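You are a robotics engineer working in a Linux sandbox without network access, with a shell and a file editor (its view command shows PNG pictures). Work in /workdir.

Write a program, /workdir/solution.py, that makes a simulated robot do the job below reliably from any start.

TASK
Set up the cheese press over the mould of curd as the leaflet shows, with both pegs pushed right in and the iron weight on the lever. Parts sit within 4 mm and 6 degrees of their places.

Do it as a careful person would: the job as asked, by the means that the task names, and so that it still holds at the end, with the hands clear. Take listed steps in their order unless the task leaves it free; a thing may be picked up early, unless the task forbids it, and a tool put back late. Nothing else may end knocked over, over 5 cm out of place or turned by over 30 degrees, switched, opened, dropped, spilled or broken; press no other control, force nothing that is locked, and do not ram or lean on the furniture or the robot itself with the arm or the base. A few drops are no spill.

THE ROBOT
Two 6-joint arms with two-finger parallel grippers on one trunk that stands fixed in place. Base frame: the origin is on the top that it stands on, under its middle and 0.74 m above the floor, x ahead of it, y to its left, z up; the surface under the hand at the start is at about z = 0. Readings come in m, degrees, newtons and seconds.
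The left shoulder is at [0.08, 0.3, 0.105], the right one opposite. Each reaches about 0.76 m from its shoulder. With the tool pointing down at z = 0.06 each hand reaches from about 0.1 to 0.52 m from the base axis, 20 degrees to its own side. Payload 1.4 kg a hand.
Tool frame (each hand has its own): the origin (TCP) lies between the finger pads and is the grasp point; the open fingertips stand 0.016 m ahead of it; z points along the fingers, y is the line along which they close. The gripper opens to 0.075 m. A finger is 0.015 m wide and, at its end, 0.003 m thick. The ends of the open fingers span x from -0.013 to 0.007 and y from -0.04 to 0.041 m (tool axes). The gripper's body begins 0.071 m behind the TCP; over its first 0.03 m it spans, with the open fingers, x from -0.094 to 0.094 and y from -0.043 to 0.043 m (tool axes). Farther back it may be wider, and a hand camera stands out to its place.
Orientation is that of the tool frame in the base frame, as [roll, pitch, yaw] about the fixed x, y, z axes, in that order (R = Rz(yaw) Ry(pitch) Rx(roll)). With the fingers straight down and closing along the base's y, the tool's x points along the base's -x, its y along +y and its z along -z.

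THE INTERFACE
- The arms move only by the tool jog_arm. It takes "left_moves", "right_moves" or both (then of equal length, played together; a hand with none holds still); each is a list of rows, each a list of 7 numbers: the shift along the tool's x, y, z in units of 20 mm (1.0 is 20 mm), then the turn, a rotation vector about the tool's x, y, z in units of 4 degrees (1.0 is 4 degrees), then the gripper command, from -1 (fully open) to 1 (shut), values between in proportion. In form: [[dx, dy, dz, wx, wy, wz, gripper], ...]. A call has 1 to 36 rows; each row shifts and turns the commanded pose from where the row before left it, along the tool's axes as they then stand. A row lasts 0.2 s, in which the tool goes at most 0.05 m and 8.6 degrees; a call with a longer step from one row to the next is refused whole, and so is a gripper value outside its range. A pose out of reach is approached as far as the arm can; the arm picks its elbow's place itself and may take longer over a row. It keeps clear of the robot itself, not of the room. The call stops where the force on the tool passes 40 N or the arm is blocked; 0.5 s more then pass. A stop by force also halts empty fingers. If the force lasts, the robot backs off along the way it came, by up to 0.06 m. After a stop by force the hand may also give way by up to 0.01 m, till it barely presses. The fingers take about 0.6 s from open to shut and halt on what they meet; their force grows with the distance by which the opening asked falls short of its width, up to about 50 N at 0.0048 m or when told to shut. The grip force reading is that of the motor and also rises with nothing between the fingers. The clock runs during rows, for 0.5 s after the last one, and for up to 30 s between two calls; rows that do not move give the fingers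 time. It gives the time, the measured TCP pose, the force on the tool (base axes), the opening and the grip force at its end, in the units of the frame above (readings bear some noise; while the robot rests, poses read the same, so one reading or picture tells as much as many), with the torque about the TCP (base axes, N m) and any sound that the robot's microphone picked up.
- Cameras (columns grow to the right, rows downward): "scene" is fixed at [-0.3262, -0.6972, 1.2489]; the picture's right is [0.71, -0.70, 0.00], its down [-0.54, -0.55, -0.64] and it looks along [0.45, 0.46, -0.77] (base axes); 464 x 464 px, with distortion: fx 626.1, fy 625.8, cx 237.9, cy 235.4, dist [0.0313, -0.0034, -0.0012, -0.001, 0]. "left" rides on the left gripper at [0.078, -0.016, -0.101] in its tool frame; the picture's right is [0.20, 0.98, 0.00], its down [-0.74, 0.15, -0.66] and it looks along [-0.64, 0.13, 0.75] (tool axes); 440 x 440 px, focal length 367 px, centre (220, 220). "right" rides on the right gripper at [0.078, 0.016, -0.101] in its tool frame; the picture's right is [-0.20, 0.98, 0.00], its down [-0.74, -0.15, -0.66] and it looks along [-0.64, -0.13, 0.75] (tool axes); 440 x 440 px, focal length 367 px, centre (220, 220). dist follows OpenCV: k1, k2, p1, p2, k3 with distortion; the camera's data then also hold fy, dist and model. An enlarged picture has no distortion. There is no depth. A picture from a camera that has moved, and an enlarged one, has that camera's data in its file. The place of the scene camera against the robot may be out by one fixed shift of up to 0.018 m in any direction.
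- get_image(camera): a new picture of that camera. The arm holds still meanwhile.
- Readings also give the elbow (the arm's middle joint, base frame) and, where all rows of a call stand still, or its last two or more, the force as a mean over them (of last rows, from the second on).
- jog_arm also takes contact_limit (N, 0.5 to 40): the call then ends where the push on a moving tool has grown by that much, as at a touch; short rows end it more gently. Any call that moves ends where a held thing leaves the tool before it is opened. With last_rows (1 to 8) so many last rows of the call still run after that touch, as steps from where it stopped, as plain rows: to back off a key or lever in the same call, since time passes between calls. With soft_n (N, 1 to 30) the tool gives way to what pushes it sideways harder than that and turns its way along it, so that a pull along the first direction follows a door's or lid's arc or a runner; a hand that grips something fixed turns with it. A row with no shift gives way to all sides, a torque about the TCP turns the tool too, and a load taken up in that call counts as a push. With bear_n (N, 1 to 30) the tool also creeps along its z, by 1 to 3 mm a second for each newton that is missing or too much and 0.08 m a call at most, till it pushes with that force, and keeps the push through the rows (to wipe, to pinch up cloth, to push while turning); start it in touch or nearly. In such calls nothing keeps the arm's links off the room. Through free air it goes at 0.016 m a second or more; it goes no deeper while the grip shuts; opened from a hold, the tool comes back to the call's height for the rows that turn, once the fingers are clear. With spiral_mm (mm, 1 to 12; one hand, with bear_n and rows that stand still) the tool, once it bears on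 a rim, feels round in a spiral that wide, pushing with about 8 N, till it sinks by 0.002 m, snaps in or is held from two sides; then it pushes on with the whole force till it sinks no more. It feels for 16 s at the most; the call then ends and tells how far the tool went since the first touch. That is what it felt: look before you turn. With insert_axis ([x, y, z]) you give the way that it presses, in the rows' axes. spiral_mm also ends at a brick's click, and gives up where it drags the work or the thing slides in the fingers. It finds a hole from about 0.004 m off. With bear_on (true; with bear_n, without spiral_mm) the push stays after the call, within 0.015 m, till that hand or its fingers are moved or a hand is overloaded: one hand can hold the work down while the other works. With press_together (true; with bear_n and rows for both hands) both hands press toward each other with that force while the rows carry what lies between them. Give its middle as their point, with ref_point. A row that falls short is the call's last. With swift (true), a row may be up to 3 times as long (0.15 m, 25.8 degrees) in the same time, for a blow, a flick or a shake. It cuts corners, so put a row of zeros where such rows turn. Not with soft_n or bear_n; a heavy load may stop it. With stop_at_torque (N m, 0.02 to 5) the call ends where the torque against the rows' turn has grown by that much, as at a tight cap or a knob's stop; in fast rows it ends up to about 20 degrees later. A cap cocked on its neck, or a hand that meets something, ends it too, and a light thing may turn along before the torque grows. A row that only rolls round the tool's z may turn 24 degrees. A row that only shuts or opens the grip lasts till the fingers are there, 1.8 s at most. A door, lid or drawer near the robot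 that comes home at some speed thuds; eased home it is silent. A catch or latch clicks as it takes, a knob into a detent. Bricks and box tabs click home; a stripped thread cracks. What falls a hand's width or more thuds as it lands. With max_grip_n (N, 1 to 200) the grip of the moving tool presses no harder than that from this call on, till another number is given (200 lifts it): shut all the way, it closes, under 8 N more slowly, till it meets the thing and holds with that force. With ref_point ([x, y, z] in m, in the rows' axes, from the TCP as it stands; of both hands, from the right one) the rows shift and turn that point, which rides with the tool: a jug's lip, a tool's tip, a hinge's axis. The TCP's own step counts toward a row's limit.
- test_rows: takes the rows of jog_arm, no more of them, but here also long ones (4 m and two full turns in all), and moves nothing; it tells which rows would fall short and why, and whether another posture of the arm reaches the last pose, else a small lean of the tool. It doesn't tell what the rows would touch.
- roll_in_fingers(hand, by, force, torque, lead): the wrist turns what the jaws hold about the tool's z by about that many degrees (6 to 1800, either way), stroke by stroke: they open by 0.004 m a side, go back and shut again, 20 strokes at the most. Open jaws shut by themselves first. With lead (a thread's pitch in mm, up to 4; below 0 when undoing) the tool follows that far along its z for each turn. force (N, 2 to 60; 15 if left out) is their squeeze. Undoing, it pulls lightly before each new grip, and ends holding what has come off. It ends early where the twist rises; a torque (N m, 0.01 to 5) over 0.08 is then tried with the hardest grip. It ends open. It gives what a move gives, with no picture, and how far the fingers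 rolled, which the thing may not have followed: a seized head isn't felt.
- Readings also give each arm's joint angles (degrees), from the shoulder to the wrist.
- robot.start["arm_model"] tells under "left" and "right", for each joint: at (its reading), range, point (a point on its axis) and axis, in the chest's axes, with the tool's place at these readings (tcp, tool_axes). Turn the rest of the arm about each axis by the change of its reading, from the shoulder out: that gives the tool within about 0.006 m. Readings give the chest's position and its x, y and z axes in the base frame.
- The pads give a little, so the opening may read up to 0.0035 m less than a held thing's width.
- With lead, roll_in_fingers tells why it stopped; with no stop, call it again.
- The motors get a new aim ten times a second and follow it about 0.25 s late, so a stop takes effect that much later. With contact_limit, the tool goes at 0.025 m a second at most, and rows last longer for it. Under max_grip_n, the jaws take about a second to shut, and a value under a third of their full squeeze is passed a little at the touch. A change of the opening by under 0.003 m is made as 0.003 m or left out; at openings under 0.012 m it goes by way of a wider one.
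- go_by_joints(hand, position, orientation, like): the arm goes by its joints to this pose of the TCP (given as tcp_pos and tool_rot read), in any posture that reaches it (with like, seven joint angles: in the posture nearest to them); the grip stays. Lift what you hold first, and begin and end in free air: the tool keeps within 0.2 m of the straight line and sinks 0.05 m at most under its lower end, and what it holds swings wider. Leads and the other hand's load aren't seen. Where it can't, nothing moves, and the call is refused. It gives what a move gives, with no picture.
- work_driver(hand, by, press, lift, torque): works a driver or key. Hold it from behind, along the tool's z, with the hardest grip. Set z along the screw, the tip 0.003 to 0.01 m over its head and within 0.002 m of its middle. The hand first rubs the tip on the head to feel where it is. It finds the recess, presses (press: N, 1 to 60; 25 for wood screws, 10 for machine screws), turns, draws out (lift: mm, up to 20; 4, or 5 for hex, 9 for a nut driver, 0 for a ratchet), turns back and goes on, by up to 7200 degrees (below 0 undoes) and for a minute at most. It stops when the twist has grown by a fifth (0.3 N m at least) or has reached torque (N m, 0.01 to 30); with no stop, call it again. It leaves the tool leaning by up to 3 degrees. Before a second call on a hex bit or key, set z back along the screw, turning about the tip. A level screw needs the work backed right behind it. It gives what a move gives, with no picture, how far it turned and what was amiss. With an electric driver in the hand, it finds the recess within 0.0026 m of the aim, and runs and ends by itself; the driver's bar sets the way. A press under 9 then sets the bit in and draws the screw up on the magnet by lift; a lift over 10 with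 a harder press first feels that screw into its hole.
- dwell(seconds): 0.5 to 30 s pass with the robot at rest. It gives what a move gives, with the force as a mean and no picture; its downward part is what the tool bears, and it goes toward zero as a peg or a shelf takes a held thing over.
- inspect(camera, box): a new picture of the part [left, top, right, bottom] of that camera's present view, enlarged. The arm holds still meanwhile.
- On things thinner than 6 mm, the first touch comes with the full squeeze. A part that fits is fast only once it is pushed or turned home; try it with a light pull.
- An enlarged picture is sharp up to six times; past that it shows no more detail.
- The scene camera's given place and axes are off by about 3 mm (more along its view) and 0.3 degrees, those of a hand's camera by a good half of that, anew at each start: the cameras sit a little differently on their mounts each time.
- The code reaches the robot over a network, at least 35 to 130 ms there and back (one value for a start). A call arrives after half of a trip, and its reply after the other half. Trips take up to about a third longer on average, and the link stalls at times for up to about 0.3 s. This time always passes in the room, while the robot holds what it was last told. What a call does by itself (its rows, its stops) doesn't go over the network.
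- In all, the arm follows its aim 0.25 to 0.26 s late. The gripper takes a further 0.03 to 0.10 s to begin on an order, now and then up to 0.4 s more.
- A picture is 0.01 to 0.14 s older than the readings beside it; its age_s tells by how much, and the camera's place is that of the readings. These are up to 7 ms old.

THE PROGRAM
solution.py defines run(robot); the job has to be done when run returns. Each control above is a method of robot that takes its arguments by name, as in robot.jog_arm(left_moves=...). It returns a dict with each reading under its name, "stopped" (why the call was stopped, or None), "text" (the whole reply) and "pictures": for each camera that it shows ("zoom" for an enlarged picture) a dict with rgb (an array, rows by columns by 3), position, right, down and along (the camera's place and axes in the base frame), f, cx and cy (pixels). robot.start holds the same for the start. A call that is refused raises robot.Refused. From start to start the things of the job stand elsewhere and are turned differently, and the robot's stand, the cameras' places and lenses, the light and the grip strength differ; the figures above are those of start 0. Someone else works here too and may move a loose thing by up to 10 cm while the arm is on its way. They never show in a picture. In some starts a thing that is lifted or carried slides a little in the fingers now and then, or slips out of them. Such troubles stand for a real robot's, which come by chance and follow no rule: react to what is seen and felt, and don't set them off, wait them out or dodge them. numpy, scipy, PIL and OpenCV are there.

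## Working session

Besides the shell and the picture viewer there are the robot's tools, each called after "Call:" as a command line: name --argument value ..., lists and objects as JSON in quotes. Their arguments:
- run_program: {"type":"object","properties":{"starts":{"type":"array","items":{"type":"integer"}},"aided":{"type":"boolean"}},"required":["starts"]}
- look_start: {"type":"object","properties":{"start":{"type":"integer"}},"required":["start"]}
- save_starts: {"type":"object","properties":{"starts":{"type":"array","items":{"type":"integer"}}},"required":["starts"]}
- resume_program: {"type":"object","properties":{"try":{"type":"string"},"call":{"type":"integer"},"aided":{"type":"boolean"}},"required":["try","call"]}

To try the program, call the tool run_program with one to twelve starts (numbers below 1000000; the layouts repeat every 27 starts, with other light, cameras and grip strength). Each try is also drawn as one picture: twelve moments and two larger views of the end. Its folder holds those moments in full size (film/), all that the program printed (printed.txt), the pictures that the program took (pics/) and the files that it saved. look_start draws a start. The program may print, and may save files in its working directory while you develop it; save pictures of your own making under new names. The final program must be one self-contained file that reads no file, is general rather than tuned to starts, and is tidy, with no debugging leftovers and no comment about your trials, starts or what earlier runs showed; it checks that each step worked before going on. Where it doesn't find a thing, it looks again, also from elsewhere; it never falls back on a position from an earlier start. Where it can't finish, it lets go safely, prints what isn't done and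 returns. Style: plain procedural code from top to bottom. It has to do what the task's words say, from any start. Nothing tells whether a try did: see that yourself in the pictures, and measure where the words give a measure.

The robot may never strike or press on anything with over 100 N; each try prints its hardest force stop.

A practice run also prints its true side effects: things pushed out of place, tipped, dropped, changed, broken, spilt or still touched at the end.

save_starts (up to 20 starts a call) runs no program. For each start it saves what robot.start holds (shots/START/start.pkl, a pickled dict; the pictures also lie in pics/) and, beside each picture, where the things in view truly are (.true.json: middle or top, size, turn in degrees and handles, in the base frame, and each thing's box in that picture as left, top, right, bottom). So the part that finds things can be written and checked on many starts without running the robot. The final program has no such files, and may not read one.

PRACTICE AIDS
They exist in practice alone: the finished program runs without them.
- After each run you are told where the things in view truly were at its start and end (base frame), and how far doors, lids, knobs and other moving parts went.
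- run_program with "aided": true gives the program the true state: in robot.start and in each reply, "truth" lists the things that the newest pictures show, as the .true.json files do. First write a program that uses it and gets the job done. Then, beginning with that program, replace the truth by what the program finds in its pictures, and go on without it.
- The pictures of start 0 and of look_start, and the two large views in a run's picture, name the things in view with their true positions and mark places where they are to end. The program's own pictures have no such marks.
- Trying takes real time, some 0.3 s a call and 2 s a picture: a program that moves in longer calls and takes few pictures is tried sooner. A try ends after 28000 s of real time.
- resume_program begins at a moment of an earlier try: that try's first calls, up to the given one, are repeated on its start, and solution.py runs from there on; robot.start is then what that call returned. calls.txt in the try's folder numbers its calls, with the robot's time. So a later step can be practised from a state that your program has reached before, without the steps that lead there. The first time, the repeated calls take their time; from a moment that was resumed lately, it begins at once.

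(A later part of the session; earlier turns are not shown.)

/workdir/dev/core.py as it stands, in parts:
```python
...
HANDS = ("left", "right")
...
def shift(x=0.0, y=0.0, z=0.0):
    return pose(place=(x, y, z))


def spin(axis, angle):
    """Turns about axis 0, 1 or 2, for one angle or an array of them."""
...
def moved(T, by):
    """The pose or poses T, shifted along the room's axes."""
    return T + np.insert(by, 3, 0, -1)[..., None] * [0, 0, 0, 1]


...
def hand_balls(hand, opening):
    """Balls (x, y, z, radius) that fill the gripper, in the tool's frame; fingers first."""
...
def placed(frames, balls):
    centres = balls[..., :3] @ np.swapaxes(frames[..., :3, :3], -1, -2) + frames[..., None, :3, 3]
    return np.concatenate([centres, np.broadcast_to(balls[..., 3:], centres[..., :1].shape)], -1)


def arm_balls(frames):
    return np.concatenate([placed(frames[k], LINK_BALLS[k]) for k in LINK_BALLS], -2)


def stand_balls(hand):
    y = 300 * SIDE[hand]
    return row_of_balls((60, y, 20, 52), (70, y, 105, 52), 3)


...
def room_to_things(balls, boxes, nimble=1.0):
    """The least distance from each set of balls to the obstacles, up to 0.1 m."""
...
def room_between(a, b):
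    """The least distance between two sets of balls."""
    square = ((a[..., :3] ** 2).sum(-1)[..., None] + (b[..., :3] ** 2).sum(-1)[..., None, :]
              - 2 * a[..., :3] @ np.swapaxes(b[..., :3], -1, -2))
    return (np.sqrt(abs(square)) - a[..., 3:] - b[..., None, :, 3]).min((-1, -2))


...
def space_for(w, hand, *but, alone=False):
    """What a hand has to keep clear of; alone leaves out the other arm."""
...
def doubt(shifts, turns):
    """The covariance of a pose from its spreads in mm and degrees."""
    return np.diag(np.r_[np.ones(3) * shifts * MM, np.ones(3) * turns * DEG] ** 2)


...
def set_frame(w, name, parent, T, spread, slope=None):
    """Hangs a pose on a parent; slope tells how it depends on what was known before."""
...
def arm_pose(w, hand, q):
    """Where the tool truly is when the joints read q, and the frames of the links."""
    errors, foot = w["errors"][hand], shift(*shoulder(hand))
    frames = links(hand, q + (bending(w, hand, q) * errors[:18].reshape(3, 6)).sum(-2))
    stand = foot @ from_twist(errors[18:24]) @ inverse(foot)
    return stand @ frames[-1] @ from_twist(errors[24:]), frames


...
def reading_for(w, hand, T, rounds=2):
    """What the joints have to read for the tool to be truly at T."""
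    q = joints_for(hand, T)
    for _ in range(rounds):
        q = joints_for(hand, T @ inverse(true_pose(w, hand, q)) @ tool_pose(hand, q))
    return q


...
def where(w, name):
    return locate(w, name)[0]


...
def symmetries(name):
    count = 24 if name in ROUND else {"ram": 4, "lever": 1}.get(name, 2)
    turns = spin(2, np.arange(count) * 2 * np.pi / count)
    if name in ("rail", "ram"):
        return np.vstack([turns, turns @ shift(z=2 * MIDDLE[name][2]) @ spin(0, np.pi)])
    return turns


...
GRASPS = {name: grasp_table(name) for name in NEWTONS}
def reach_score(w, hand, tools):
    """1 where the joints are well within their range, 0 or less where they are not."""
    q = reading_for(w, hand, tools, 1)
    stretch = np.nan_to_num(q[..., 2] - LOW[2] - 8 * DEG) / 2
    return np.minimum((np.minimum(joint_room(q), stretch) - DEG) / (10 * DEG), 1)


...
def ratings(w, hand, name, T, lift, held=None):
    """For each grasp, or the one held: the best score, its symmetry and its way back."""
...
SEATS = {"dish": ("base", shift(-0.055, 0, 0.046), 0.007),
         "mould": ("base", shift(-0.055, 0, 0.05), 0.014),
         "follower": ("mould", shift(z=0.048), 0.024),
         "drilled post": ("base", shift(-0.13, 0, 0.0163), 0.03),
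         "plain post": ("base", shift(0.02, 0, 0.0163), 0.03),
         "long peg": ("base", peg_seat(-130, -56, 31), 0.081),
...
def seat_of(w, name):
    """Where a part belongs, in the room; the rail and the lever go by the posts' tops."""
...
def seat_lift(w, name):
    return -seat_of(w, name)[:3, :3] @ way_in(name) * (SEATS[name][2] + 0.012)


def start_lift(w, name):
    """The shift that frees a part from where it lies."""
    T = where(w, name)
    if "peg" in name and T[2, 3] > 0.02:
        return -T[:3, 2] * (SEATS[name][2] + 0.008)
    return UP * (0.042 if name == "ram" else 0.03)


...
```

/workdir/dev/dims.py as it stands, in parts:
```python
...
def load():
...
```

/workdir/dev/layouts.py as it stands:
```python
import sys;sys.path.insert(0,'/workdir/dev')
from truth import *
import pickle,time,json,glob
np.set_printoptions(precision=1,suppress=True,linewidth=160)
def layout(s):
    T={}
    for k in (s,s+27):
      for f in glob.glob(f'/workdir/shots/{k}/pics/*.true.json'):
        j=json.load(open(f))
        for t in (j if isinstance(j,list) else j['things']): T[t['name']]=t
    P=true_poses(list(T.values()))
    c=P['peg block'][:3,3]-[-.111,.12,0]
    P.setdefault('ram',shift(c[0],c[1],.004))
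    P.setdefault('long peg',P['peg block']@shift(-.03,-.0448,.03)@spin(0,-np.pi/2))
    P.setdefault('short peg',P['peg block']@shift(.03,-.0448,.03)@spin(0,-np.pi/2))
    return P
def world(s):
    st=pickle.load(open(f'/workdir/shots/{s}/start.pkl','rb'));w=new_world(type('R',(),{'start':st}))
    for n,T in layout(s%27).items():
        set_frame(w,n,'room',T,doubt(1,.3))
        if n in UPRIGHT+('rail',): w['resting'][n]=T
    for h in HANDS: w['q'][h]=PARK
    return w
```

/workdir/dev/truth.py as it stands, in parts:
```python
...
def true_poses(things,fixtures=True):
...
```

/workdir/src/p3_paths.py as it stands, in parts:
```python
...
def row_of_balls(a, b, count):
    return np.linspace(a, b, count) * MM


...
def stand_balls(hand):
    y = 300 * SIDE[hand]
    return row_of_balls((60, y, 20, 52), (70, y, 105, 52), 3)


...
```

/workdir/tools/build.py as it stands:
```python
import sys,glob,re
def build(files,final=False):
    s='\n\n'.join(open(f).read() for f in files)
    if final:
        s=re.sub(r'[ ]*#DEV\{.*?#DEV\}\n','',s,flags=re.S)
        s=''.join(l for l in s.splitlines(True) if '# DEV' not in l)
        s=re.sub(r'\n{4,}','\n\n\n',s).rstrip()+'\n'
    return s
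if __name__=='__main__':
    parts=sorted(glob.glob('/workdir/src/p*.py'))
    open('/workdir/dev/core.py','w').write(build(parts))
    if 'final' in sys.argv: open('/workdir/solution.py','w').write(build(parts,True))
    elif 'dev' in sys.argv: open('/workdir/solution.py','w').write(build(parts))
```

```bash
cd /workdir; export OMP_NUM_THREADS=1 OPENBLAS_NUM_THREADS=1; python3 - <<'E'
import re
s=open('src/p3_paths.py').read()
s=s.replace("""    return row_of_balls((60, y, 20, 52), (70, y, 105, 52), 3)
""","""    return np.vstack([row_of_balls((60, y - 66, 15, 58), (60, y + 66, 15, 58), 5),
                      row_of_balls((64, y, 60, 55), (69, y, 105, 60), 2)])
""")
open('src/p3_paths.py','w').write(s)
s=open('dev/layouts.py').read()
s=s.replace("""    P=true_poses(list(T.values()))
    c=""","""    P=true_poses(list(T.values()))
    if 'peg block' not in P:
        c=P['lever'][:3,3]*[1,1,0]-[.03,.4,0];Z=spin(2,-np.pi/2)
        P.update({'rack':shift(c[0],c[1]+0.07,0)@Z,'peg block':shift(c[0]-.111,c[1]+.12,0)@Z,'cradle':shift(c[0]+.03,c[1]+.4,0)@Z})
    P.setdefault('weight',shift(.33,.4,0))
    c=""")
open('dev/layouts.py','w').write(s)
E
python3 tools/build.py; cat > /tmp/d1.py <<'E'
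import sys;sys.path.insert(0,'/workdir/dev')
from layouts import *
name=sys.argv[1]
G=GRASPS[name]['G']
def desc(r):
    ok=r['score']>0
    if 'peg' not in name: return '%d max %.2f'%(ok.sum(),r['score'].max())
    a=np.round(np.degrees(np.arctan2(G[:,0,2],G[:,2,2]))).astype(int);head=GRASPS[name]['width']>.01
    return ' '.join('%d:%d'%(x,10*r['score'][ok&head&(a==x)].max()) for x in sorted(set(a[ok&head])))+' | shaft %d'%(ok&~head).sum()
for s in map(int,sys.argv[2:]):
    w=world(s)
    for n in SEATS:
        if n==name: break
        if n in w['frames']: set_frame(w,n,'room',seat_of(w,n),doubt(1,.3))
    for h in HANDS:
        a=ratings(w,h,name,where(w,name),start_lift(w,name));b=ratings(w,h,name,seat_of(w,name),seat_lift(w,name))
        if a['score'].max()>0: print(s,h[0],'pick',desc(a))
        if b['score'].max()>0: print(s,h[0],'seat',desc(b))
E
python3 /tmp/d1.py "long peg" $(seq 0 26)
```

```text
0 l seat -70:5 -60:2 | shaft 0
0 r pick 60:1 80:0 | shaft 0
1 l pick -80:2 -70:4 -60:6 60:0 70:9 80:6 90:3 100:0 | shaft 0
1 r pick -80:2 -70:4 -60:6 60:0 70:5 80:3 90:0 | shaft 0
2 l seat -80:3 -70:4 -60:8 -50:9 40:10 50:6 | shaft 0
2 r pick -70:1 -60:2 30:0 40:10 50:10 60:10 70:9 80:6 90:3 100:0 | shaft 0
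2 r seat 30:0 40:10 50:6 | shaft 0
3 l pick -90:3 -80:9 -70:2 60:1 | shaft 0
3 r pick 60:9 70:7 80:6 90:3 100:1 | shaft 0
4 l seat -70:1 | shaft 0
5 l seat -70:3 -60:8 | shaft 0
5 r seat -60:1 | shaft 0
6 r pick 60:0 70:0 80:0 | shaft 0
7 r pick 90:2 100:0 | shaft 0
8 l seat -80:3 -70:4 -60:8 -50:9 40:10 50:6 | shaft 0
8 r pick -70:1 -60:2 30:0 40:10 50:10 60:10 70:9 80:6 90:3 100:0 | shaft 0
8 r seat 40:4 50:6 | shaft 0
9 r pick -60:0 50:6 60:9 70:6 80:4 90:3 100:0 | shaft 0
11 r pick 60:0 70:0 80:0 | shaft 0
12 l pick -90:1 -80:5 -70:7 -60:9 40:4 50:10 60:10 70:10 80:4 90:2 100:0 | shaft 0
12 r pick -70:1 40:2 50:10 60:10 70:7 80:4 90:1 100:0 | shaft 0
13 l pick -80:2 -70:4 -60:5 60:0 70:8 80:5 90:3 100:0 | shaft 0
13 r pick -80:2 -70:4 -60:6 60:0 70:5 80:3 90:0 | shaft 0
14 l seat -90:1 -80:3 -70:4 50:1 | shaft 0
14 r pick -90:0 -80:2 -70:6 -60:7 -50:6 30:0 40:10 50:10 60:9 70:6 80:4 90:1 | shaft 0
14 r seat 40:9 50:6 | shaft 0
15 l seat -80:1 -70:4 -60:7 -50:8 40:10 50:6 | shaft 0
15 r pick -70:1 -60:2 30:0 40:10 50:10 60:10 70:9 80:6 90:3 100:0 | shaft 0
15 r seat 30:0 40:6 50:6 | shaft 0
16 l pick -90:0 -80:4 -70:7 -60:7 -50:3 30:0 40:10 50:10 60:10 70:9 80:6 90:3 100:0 | shaft 0
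16 r pick -70:1 30:0 40:9 50:10 60:9 70:7 80:5 90:0 | shaft 0
17 l pick -80:3 -70:7 -60:7 -50:5 40:9 50:10 60:9 70:6 80:4 90:1 | shaft 0
17 l seat -90:1 -80:3 | shaft 0
17 r pick -60:0 30:0 40:9 50:10 60:9 70:6 80:4 90:0 | shaft 0
17 r seat 40:4 50:5 | shaft 0
18 l seat -60:1 40:5 50:6 | shaft 0
18 r pick 90:2 100:0 | shaft 0
18 r seat -70:5 -60:8 -50:9 30:3 40:10 50:6 | shaft 0
19 l pick -100:0 -90:4 -80:8 -70:3 60:1 70:7 80:6 90:3 100:0 | shaft 0
19 l seat 50:2 | shaft 0
19 r pick -70:1 60:9 70:7 80:5 90:2 100:0 | shaft 0
19 r seat -70:4 | shaft 0
20 l seat -70:4 -60:0 50:1 | shaft 0
20 r pick 80:1 90:2 100:0 | shaft 0
20 r seat -70:6 -60:9 -50:8 40:10 50:6 | shaft 0
22 l pick -80:2 -70:4 -60:5 60:0 70:9 80:6 90:3 100:0 | shaft 0
22 r pick -80:2 -70:4 -60:6 60:0 70:5 80:3 90:0 | shaft 0
23 l seat -90:1 -80:3 -70:4 -60:8 -50:9 40:10 50:6 | shaft 0
23 r pick -70:1 40:4 50:10 60:10 70:9 80:6 90:3 100:0 | shaft 0
23 r seat 30:0 40:7 50:6 | shaft 0
24 r pick 60:0 70:0 80:0 | shaft 0
25 l seat -70:1 -60:2 30:0 40:0 50:4 | shaft 0
25 r pick 60:0 70:0 80:0 | shaft 0
25 r seat -60:3 -50:3 | shaft 0
26 l seat -90:1 -80:3 -70:0 -60:3 -50:0 40:10 50:6 | shaft 0
26 r pick 60:0 70:0 80:0 | shaft 0
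```

```bash
cd /workdir; export OMP_NUM_THREADS=1 OPENBLAS_NUM_THREADS=1; cat > /tmp/d2.py <<'E'
import sys;sys.path.insert(0,'/workdir/dev')
from layouts import *
name,mode=sys.argv[1:3]
tb=GRASPS[name];G=tb['G'];S=symmetries(name)
def parts(w,hand,T,balls):
    sp=space_for(w,hand,name,alone=True);q=reading_for(w,hand,T,1);_,fr=arm_pose(w,hand,np.nan_to_num(q));arm,tool=arm_balls(fr),placed(T,balls)
    d={'reach':reach_score(w,hand,T)*.015+.003,'robot':np.minimum(room_between(tool,sp['robot']),room_between(arm[:,2:],sp['robot']))-.005,'stand':room_between(tool,stand_balls(hand)),'upper':room_between(tool,arm[:,:9]),
       'floor':((tool[...,2]-tool[...,3])*NIMBLE).min(1),'armfloor':(arm[:,2:,2]-arm[:,2:,3]).min(1),'things':room_to_things(tool,sp['boxes'],NIMBLE),'armthings':room_to_things(arm,sp['boxes'])-.005}
    return np.array(list(d.values())),list(d),q
for s in map(int,sys.argv[3:]):
    w=world(s)
    for n in SEATS:
        if n==name: break
        if n in w['frames']: set_frame(w,n,'room',seat_of(w,n),doubt(1,.3))
    T,lift=(where(w,name),start_lift(w,name)) if mode=='pick' else (seat_of(w,name),seat_lift(w,name))
    for h in HANDS:
        tools=(T@S[:,None]@G).reshape(-1,4,4);rows=np.tile(np.arange(len(G)),len(S))
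        ok=(reach_score(w,h,tools)>-1)&(tools[:,2,2]<.3);tools,rows=tools[ok],rows[ok]
        if not len(tools): continue
        balls=np.array([hand_balls(h,o) for o in tb['opening']])[rows]
        R=[parts(w,h,moved(tools,k*lift),balls) for k in (0,1)];V=np.array([r[0] for r in R]);keys=R[0][1]
        for label,U in (('both',V),('end',V[:1])):
            m=U.min((0,1));k=m.argmax();i,j=np.unravel_index(U[:,:,k].argmin(),U.shape[:2]);g=G[rows[k]]
            if m[k]>-.02: print(s,h[0],label,'%.0f'%(m[k]*1000),keys[j],i,'a%d'%np.degrees(np.arctan2(g[0,2],g[2,2])),tools[k][:3,2],'q',np.round(R[i][2][k]/DEG),np.round(U[:,:,k].min(0)*1000))
E
python3 /tmp/d2.py "long peg" seat 1 3 4 6 7 9 10 11 12 16 21 22 24;  python3 /tmp/d2.py "long peg" pick 4 5 7 21 25
```

```text
1 l both -8 stand 1 a59 [ 0.6 -0.6 -0.6] q [-70.   1. 139.  68.  44. -63.] [ 18. 241.  -8.  22.  28.  83.  -1.  95.]
1 l end 13 things 0 a50 [ 0.6  0.1 -0.8] q [-25. -35. 155.  21.  78. -15.] [ 18. 145.  15.  56.  44. 165.  13.  44.]
1 r both -18 things 1 a-90 [-0.1  1.  -0. ] q [ 74.  66.  83. -59.  68. -90.] [ 18.  19. 355. 125. -14. -11. -18. -12.]
1 r end 3 robot 0 a40 [ 0.7  0.5 -0.5] q [ 77.  70.  39.  14. 125.  74.] [  7.   3. 435. 148.  18. 103.   7.  95.]
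3 l both -13 things 0 a-120 [-0.5 -0.1 -0.8] q [ 55.   2. 125.  67.  60. -89.] [ 18.  -7.  63. 112.  53. 141. -13. -11.]
3 l end 5 things 0 a-90 [ 0.2 -0.2 -1. ] q [ 86. -21. 143.  45.  98. -59.] [ 18.  31.  48.  86.  59. 173.   5.  53.]
3 r both -16 things 0 a70 [-0.2  0.9 -0.5] q [ 62.  15. 140. -30.  54.  56.] [ 18. -12. 102. 125.  16.  97. -16.  -5.]
3 r end -8 things 0 a-69 [-0.2  0.9 -0.5] q [  75.   12.  154.  -44.   65. -115.] [  5.   0. 120. 136.   5.  81.  -8.  62.]
4 l both 5 reach 0 a-69 [ 0.3 -0.3 -0.9] q [  66.   -3.  136.   25.  101. -116.] [  5.   5.  96. 137.  42. 153.  10.  92.]
4 l end 18 reach 0 a40 [ 0.8 -0.  -0.6] q [ 71.   4. 130.  23. 136.  59.] [ 18.  31. 151. 146.  19. 159.  25.  95.]
4 r both 2 things 0 a59 [ 0.5 -0.2 -0.8] q [ 68.  32.  85.  65. 123.  67.] [ 18.   2. 197. 112.  53. 145.   2.  65.]
4 r end 18 reach 0 a40 [ 0.8 -0.  -0.6] q [ 74.  17. 113.  34. 138.  69.] [ 18.  41. 208. 141.  19. 152.  25.  95.]
6 l both -9 robot 1 a70 [ 0.3 -0.7 -0.7] q [ 86. -29. 164.  -2. 102.  82.] [ 18.  -9.  74.  81.  31. 138.  -9.  50.]
6 l end 8 things 0 a-80 [ 0.1 -0.3 -1. ] q [  80.   -4.  133.   34.   95. -107.] [ 18.  19. 119. 140.  52. 168.   8.  83.]
6 r both -11 reach 1 a59 [ 0.4 -0.5 -0.7] q [ 93.  42.  76.  96. 115. 100.] [-11.  -8. 160.  85.  31. 101.  -9.  65.]
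6 r end -0 robot 0 a-69 [ 0.4  0.2 -0.9] q [ 88.   4. 130.  33. 111. -85.] [ 18.  -0. 138. 141.  37. 145.   9.  82.]
7 l end -3 robot 0 a-100 [ 0.2 -0.2 -1. ] q [ 90.  44.  64.  60. 104.  -9.] [ 18.  -3. 229. 122.  59. 152.  -0.   6.]
7 r end -10 stand 0 a-69 [-0.8  0.4 -0.5] q [  8.  16. 145.  75.  58.  99.] [ 18. 116. -10.  17.   7.  14. -10.  -1.]
9 l both -2 things 0 a50 [ 0.7  0.2 -0.7] q [ 84.  36.  82.  69. 132.  77.] [ 13.   5. 216. 103.  39. 127.  -2.  69.]
9 l end 16 things 0 a-59 [ 0.5  0.2 -0.8] q [ 90.  37.  87.  69. 121. -95.] [ 18.  21. 207. 115.  26. 104.  16.  91.]
9 r both -6 robot 1 a50 [ 0.7  0.5 -0.5] q [111. -29. 163.  25. 144. 122.] [ -4.  -6.  31.  54.  20. 121.  -5.  72.]
9 r end 13 things 0 a-69 [ 0.4  0.2 -0.9] q [ 82. -15. 146.  33. 109. -94.] [ 18.  32.  65. 110.  42. 153.  13.  95.]
10 l both -0 things 0 a59 [ 0.5  0.2 -0.9] q [ 73.  14. 110.  59. 120.  94.] [ 10.   1. 164. 114.  63. 151.  -0.  61.]
10 l end 16 things 0 a-59 [ 0.4  0.4 -0.8] q [ 84.  32.  96.  74. 115. -74.] [ 18.  22. 165. 109.  26.  93.  16.  95.]
10 r both -1 things 0 a50 [ 0.4  0.7 -0.5] q [ 59. -10. 160. -27.  89.  56.] [  9.   1.  57.  69.  25. 122.  -1.  66.]
10 r end 3 things 0 a-59 [ 0.2  0.8 -0.6] q [  72.   -9.  164.  -27.   90. -116.] [  4.  31.  79. 100.   7. 103.   3.  95.]
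11 l both -12 things 1 a40 [-0.3 -0.9 -0.3] q [  36.   67.   48.   28.   24. -116.] [  4. 172. 399. 145.  -1.  82. -12.  15.]
11 l end 1 things 0 a40 [-0.4 -0.8 -0.5] q [  45.   64.   45.   38.   33. -105.] [ 11. 167. 420. 139.   4. 114.   1.  81.]
11 r both -10 things 0 a-100 [ 0.   0.3 -1. ] q [  5.  27.  91.  60.  72. -27.] [ 18. 242. 179. 113.  59. 147. -10.   7.]
11 r end 7 things 0 a-69 [-0.2 -0.4 -0.9] q [ 20.  47.  66.  84. 108.  -7.] [  7. 227. 216.  81.  42. 117.   7.  16.]
12 l both -3 stand 1 a59 [ 0.5  0.1 -0.9] q [ 32. -50. 155.  51. 108.  34.] [ 18. 153.  -3.  30.  63. 141.  -0.  10.]
12 l end 13 things 0 a50 [ 0.6  0.1 -0.8] q [ 17. -35. 155.  22. 105.  18.] [ 18. 191.  23.  72.  44. 164.  13.  45.]
12 r both -15 things 0 a-80 [ 0.1  0.9 -0.5] q [  67.   39.  103.  -22.   75. -104.] [ 18.  -2. 266. 144.  14.  90. -15.  54.]
12 r end 14 reach 0 a-59 [ 0.5  0.3 -0.8] q [  78.   59.   49.   49.  114. -109.] [ 14.  35. 392. 131.  26. 125.  18.  95.]
16 l both -12 things 0 a80 [ 0.1 -0.9 -0.5] q [-28.  26. 116.  69.  35. -43.] [ 18. 268.   5.  11.  17.  37. -12.  72.]
16 l end 17 reach 0 a40 [ 0.8 -0.1 -0.6] q [  4. -44. 165.  10.  90.  -0.] [ 17. 202.  19.  66.  19. 150.  25.  95.]
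16 r both -18 things 0 a-80 [ 0.2  0.9 -0.3] q [ 65.  50.  99. -45.  80. -95.] [ 18.  14. 291. 132.   3.  43. -18.  23.]
16 r end 12 robot 0 a40 [ 0.8  0.3 -0.6] q [ 76.  56.  56.  29. 134.  78.] [ 18.  12. 399. 144.  26. 130.  13.  95.]
21 l both -17 things 0 a70 [-0.4 -0.9 -0.2] q [  44.   51.   90.  -16.   25. -118.] [-14. 179. 353. 150.   0.  55. -17.   2.]
21 l end -14 things 0 a-90 [-0.  -0.7 -0.7] q [47. 57. 55. 33. 59. 53.] [ 18. 169. 370. 141.  19. 129. -14.  -9.]
21 r both -5 things 0 a-100 [ 0.2  0.5 -0.9] q [  1.  13. 116.  38.  61.  10.] [ 18. 235. 133. 128.  46. 160.  -5.  39.]
21 r end -1 things 0 a-80 [-0.2 -0.2 -1. ] q [ 19.  39.  76.  80. 100.  25.] [ 13. 227. 212. 103.  52. 134.  -1.  21.]
22 l both 2 things 0 a59 [ 0.5 -0.2 -0.8] q [-52. -13. 138.  47.  58. -47.] [ 18. 181.  23.  58.  53. 147.   2.  57.]
22 l end 11 reach 0 a-59 [ 0.5 -0.2 -0.8] q [-70. -15. 150.  49.  57. 112.] [ 11. 188.  18.  75.  26. 113.  13.  95.]
22 r end -13 robot 0 a50 [ 0.7  0.7 -0.4] q [ 81.  76.  34.   7. 123.  85.] [  3. -13. 441. 149.  10.  84. -12.  78.]
24 l end -17 things 0 a180 [ 0.9 -0.5 -0. ] q [ 82.  65.  87. -61. 141.  90.] [ 18. -17. 344. 124. -14. -11. -17.  54.]
24 r both -17 things 1 a-109 [ 0.1 -0.6 -0.8] q [ -0.  19. 108.  50. 125.  24.] [ 18. 225.  84.  94.  45. 141. -17.  12.]
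24 r end 6 things 0 a-69 [-0.4 -0.  -0.9] q [-10.  27.  99.  78.  96.  25.] [ 17. 259. 145.  96.  42. 110.   6.   6.]
4 l both -18 armthings 0 a-130 [-0.6 -0.7 -0.4] q [  63.   77.   27.   38.   29. -117.] [ -3. -16. 395. 140.   9.  87. -15. -18.]
4 l end 9 things 0 a-90 [-0.  -0.7 -0.7] q [  75.   58.   54.   23.   80. -101.] [ 18.  11. 407. 145.  29. 127.   9.  83.]
4 r both -5 stand 0 a59 [ 0.5  0.4 -0.8] q [-47. -14. 143.  48.  49. -38.] [ 18. 176.  -5.  23.  40. 117.  -1.  95.]
4 r end 8 stand 0 a90 [ 0.  -0.5 -0.9] q [ 10.  -3. 134.  55. 120.  11.] [ 18. 221.   8.  15.  45. 135.   9.  84.]
5 l both -8 things 1 a-120 [-0.5 -0.7 -0.4] q [  69.   58.   65.    6.   43. -105.] [  1.  16. 395. 143.   8.  93.  -8.  -0.]
5 l end 16 floor 0 a50 [ 0.6 -0.5 -0.5] q [ 74.  62.  51.  15. 118.  77.] [ 16.  16. 419. 148.  16. 118.  16.  95.]
5 r both -2 things 0 a110 [-0.3 -0.5 -0.8] q [  4.  26. 106.  73. 116.  15.] [ 18. 230.  19.  12.  26.  89.  -2.  35.]
5 r end 17 things 0 a70 [ 0.3 -0.5 -0.8] q [ 11. -13. 142.  34. 122.   0.] [ 18. 216.  19.  45.  43. 162.  17.  95.]
7 l end 2 armthings 0 a-80 [ 0.2 -0.7 -0.7] q [  72.   48.   74.   11.   87. -103.] [ 18.  54. 372. 148.  26. 129.  14.   2.]
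7 r both 7 stand 1 a90 [ 0.  -0.5 -0.9] q [ 26.  -5. 136.  63. 117.  29.] [ 18. 182.   7.  15.  45. 126.   9.  15.]
7 r end 18 reach 0 a59 [ 0.5 -0.4 -0.7] q [ 26. -16. 146.  31. 127.  11.] [ 18. 218.  22.  55.  40. 159.  21.  19.]
21 l both -16 things 1 a-90 [-0.  -0.9 -0.5] q [ 77.  41.  99. -19.  79. -96.] [ 18. -11. 314. 147.  16.  94. -16. -13.]
21 l end 3 robot 0 a29 [ 0.9 -0.2 -0.4] q [ 80.  60.  54.  23. 144.  75.] [ 18.   3. 405. 146.   3. 119.   3.  95.]
21 r both -4 armthings 1 a110 [-0.3 -0.2 -0.9] q [  9.   7. 126.  69. 101.  14.] [ 18. 226.  38.  22.  41. 111.  -3.  -4.]
21 r end 13 stand 0 a50 [ 0.6 -0.  -0.8] q [  0. -36. 157.  19.  90.  -0.] [ 18. 197.  13.  59.  39. 163.  14.  50.]
25 l both -9 robot 1 a-100 [-0.2 -0.9 -0.5] q [ 77.  64.  54.   4.  69. -97.] [ -2.  -9. 416. 146.   8.  86.  -8.  35.]
25 l end 6 things 0 a-80 [ 0.2 -0.9 -0.5] q [ 74.  70.  45.   5.  86. -98.] [ 11.  50. 431. 149.  13.  89.   6.  85.]
25 r both 4 things 0 a80 [ 0.2 -0.  -1. ] q [-23.  -2. 126.  47.  86. -22.] [ 18. 175.  10.  21.  67. 178.   4.  95.]
25 r end 18 reach 0 a50 [ 0.6 -0.2 -0.7] q [-21. -34. 157.  14.  87. -26.] [ 18. 154.  20.  77.  38. 166.  23.  95.]
```

```bash
cd /workdir; grep TRUTH runs/015_start14/log.txt | tail -12; grep TRUTH runs/015_start2/log.txt | tail -12; python3 - <<'E'
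import json,glob
for s,n in ((7,'drilled post'),(21,'press lever'),(0,'short peg'),(1,'long peg')):
    for f in glob.glob(f'/workdir/shots/{s}/pics/*scene.true.json'):
        j=json.load(open(f))
        for t in (j if isinstance(j,list) else j['things']):
            if t['name']==n: print(s,t)
E
```

```text
1272.3   119 TRUTH base [ 314. -283.    0.] -92.0 believed [ 314.6 -282.9    0.4]
1272.3   119 TRUTH dish [-55.1   2.1  55. ] 29.0 0 [0.046, 0.064] believed [-55.5   0.5  55. ]
1272.3   119 TRUTH mould [-53.1   1.1  86. ] 136.0 0 [0.05, 0.122] believed [-53.1  -1.2  86.2]
1272.3   119 TRUTH follower [-53.    0.1 117. ] -30.0 0 [0.098, 0.136] believed [-52.8  -0.9 115.9]
1272.3   119 TRUTH drilled post [-130.1    1.5  136. ] -93.0 0 [0.017, 0.255] believed [-130.     0.2  136.1]
1272.3   119 TRUTH plain post [ 20.   -0.3 136. ] 87.0 0 [0.017, 0.255] believed [ 20.4   0.1 135.6]
1272.3   119 TRUTH rail [-55.1   1.1 173. ] 88.0 180 [0.165, 0.181] believed [-54.6   0.2 173. ]
1272.3   119 TRUTH ram [-55.1   1.1 179. ] -92.0 0 [0.136, 0.222] believed [-54.5   0.5 179.1]
1272.3   119 TRUTH lever [167.6 128.9  40. ] 156.0 88 [-0.011, 0.091] believed [  3.3   0.2 238. ]
1272.3   119 TRUTH weight [139.3  -5.1  70. ] 158.0 90 [0.035, 0.106] believed [137.2   8.7 249.1]
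1272.3   119 TRUTH long peg [-130.2  -24.6   31. ] -92.0 90 [0.019, 0.042] believed [-130.4  -26.1   31.3]
1272.3   119 TRUTH short peg [   0.8 -138.1    9. ] -18.0 90 [-0.002, 0.02] believed [-129.9   -1.1  240.1]
1191.8   108 TRUTH base [ 373. -225.    0.] -88.0 believed [ 372.2 -225.2   -0.3]
1191.8   108 TRUTH dish [-55.    1.9  55. ] -106.0 0 [0.046, 0.064] believed [-54.4   1.3  54.9]
1191.8   108 TRUTH mould [-55.   -0.1  86. ] -69.0 0 [0.05, 0.122] believed [-55.   -0.   86.2]
1191.8   108 TRUTH follower [-55.1  -1.1 117. ] -163.0 0 [0.098, 0.136] believed [-55.9  -0.4 116.3]
1191.8   108 TRUTH drilled post [-130.1    0.5  136. ] 92.0 0 [0.017, 0.255] believed [-129.7    0.6  135.7]
1191.8   108 TRUTH plain post [ 20.   -0.7 136. ] -89.0 0 [0.017, 0.255] believed [ 20.1   0.9 135.3]
1191.8   108 TRUTH rail [-55.   -0.1 173. ] 91.0 0 [0.165, 0.181] believed [-54.5   1.4 172.8]
1191.8   108 TRUTH ram [-55.   -0.1 179. ] -88.0 0 [0.136, 0.222] believed [-54.5   1.2 178.9]
1191.8   108 TRUTH lever [130.  140.5  40. ] 179.0 86 [-0.011, 0.092] believed [  4.2   0.9 238. ]
1191.8   108 TRUTH weight [147.3   4.9  70. ] 1.0 90 [0.035, 0.106] believed [144.7   0.7 248.9]
1191.8   108 TRUTH long peg [-130.   -25.5   31. ] -88.0 90 [0.019, 0.042] believed [-130.7  -25.1   30.9]
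1191.8   108 TRUTH short peg [-143.3 -206.1    9. ] 46.0 90 [-0.003, 0.021] believed [-133.6   -1.3  233.8]
7 {'name': 'drilled post', 'centre': [0.173, -0.124, 0.061], 'size': [0.03, 0.036, 0.238], 'yaw': 43.0, 'tilt': 90, 'foot_top_z': [0.046, 0.076], 'box': [202, 230, 250, 309]}
21 {'name': 'press lever', 'centre': [0.556, -0.159, 0.026], 'size': [0.313, 0.035, 0.063], 'yaw': 83.0, 'tilt': 2, 'foot_top_z': [-0.012, 0.063], 'box': [174, 154, 249, 210]}
0 {'name': 'short peg', 'centre': [0.311, -0.26, 0.031], 'size': [0.018, 0.018, 0.062], 'yaw': -90.0, 'tilt': 93, 'foot_top_z': [0.02, 0.041], 'box': [293, 315, 305, 327]}
1 {'name': 'long peg', 'centre': [0.332, 0.0, 0.03], 'size': [0.018, 0.018, 0.104], 'yaw': -90.0, 'tilt': 90, 'foot_top_z': [0.021, 0.039], 'box': [303, 186, 311, 193]}
```

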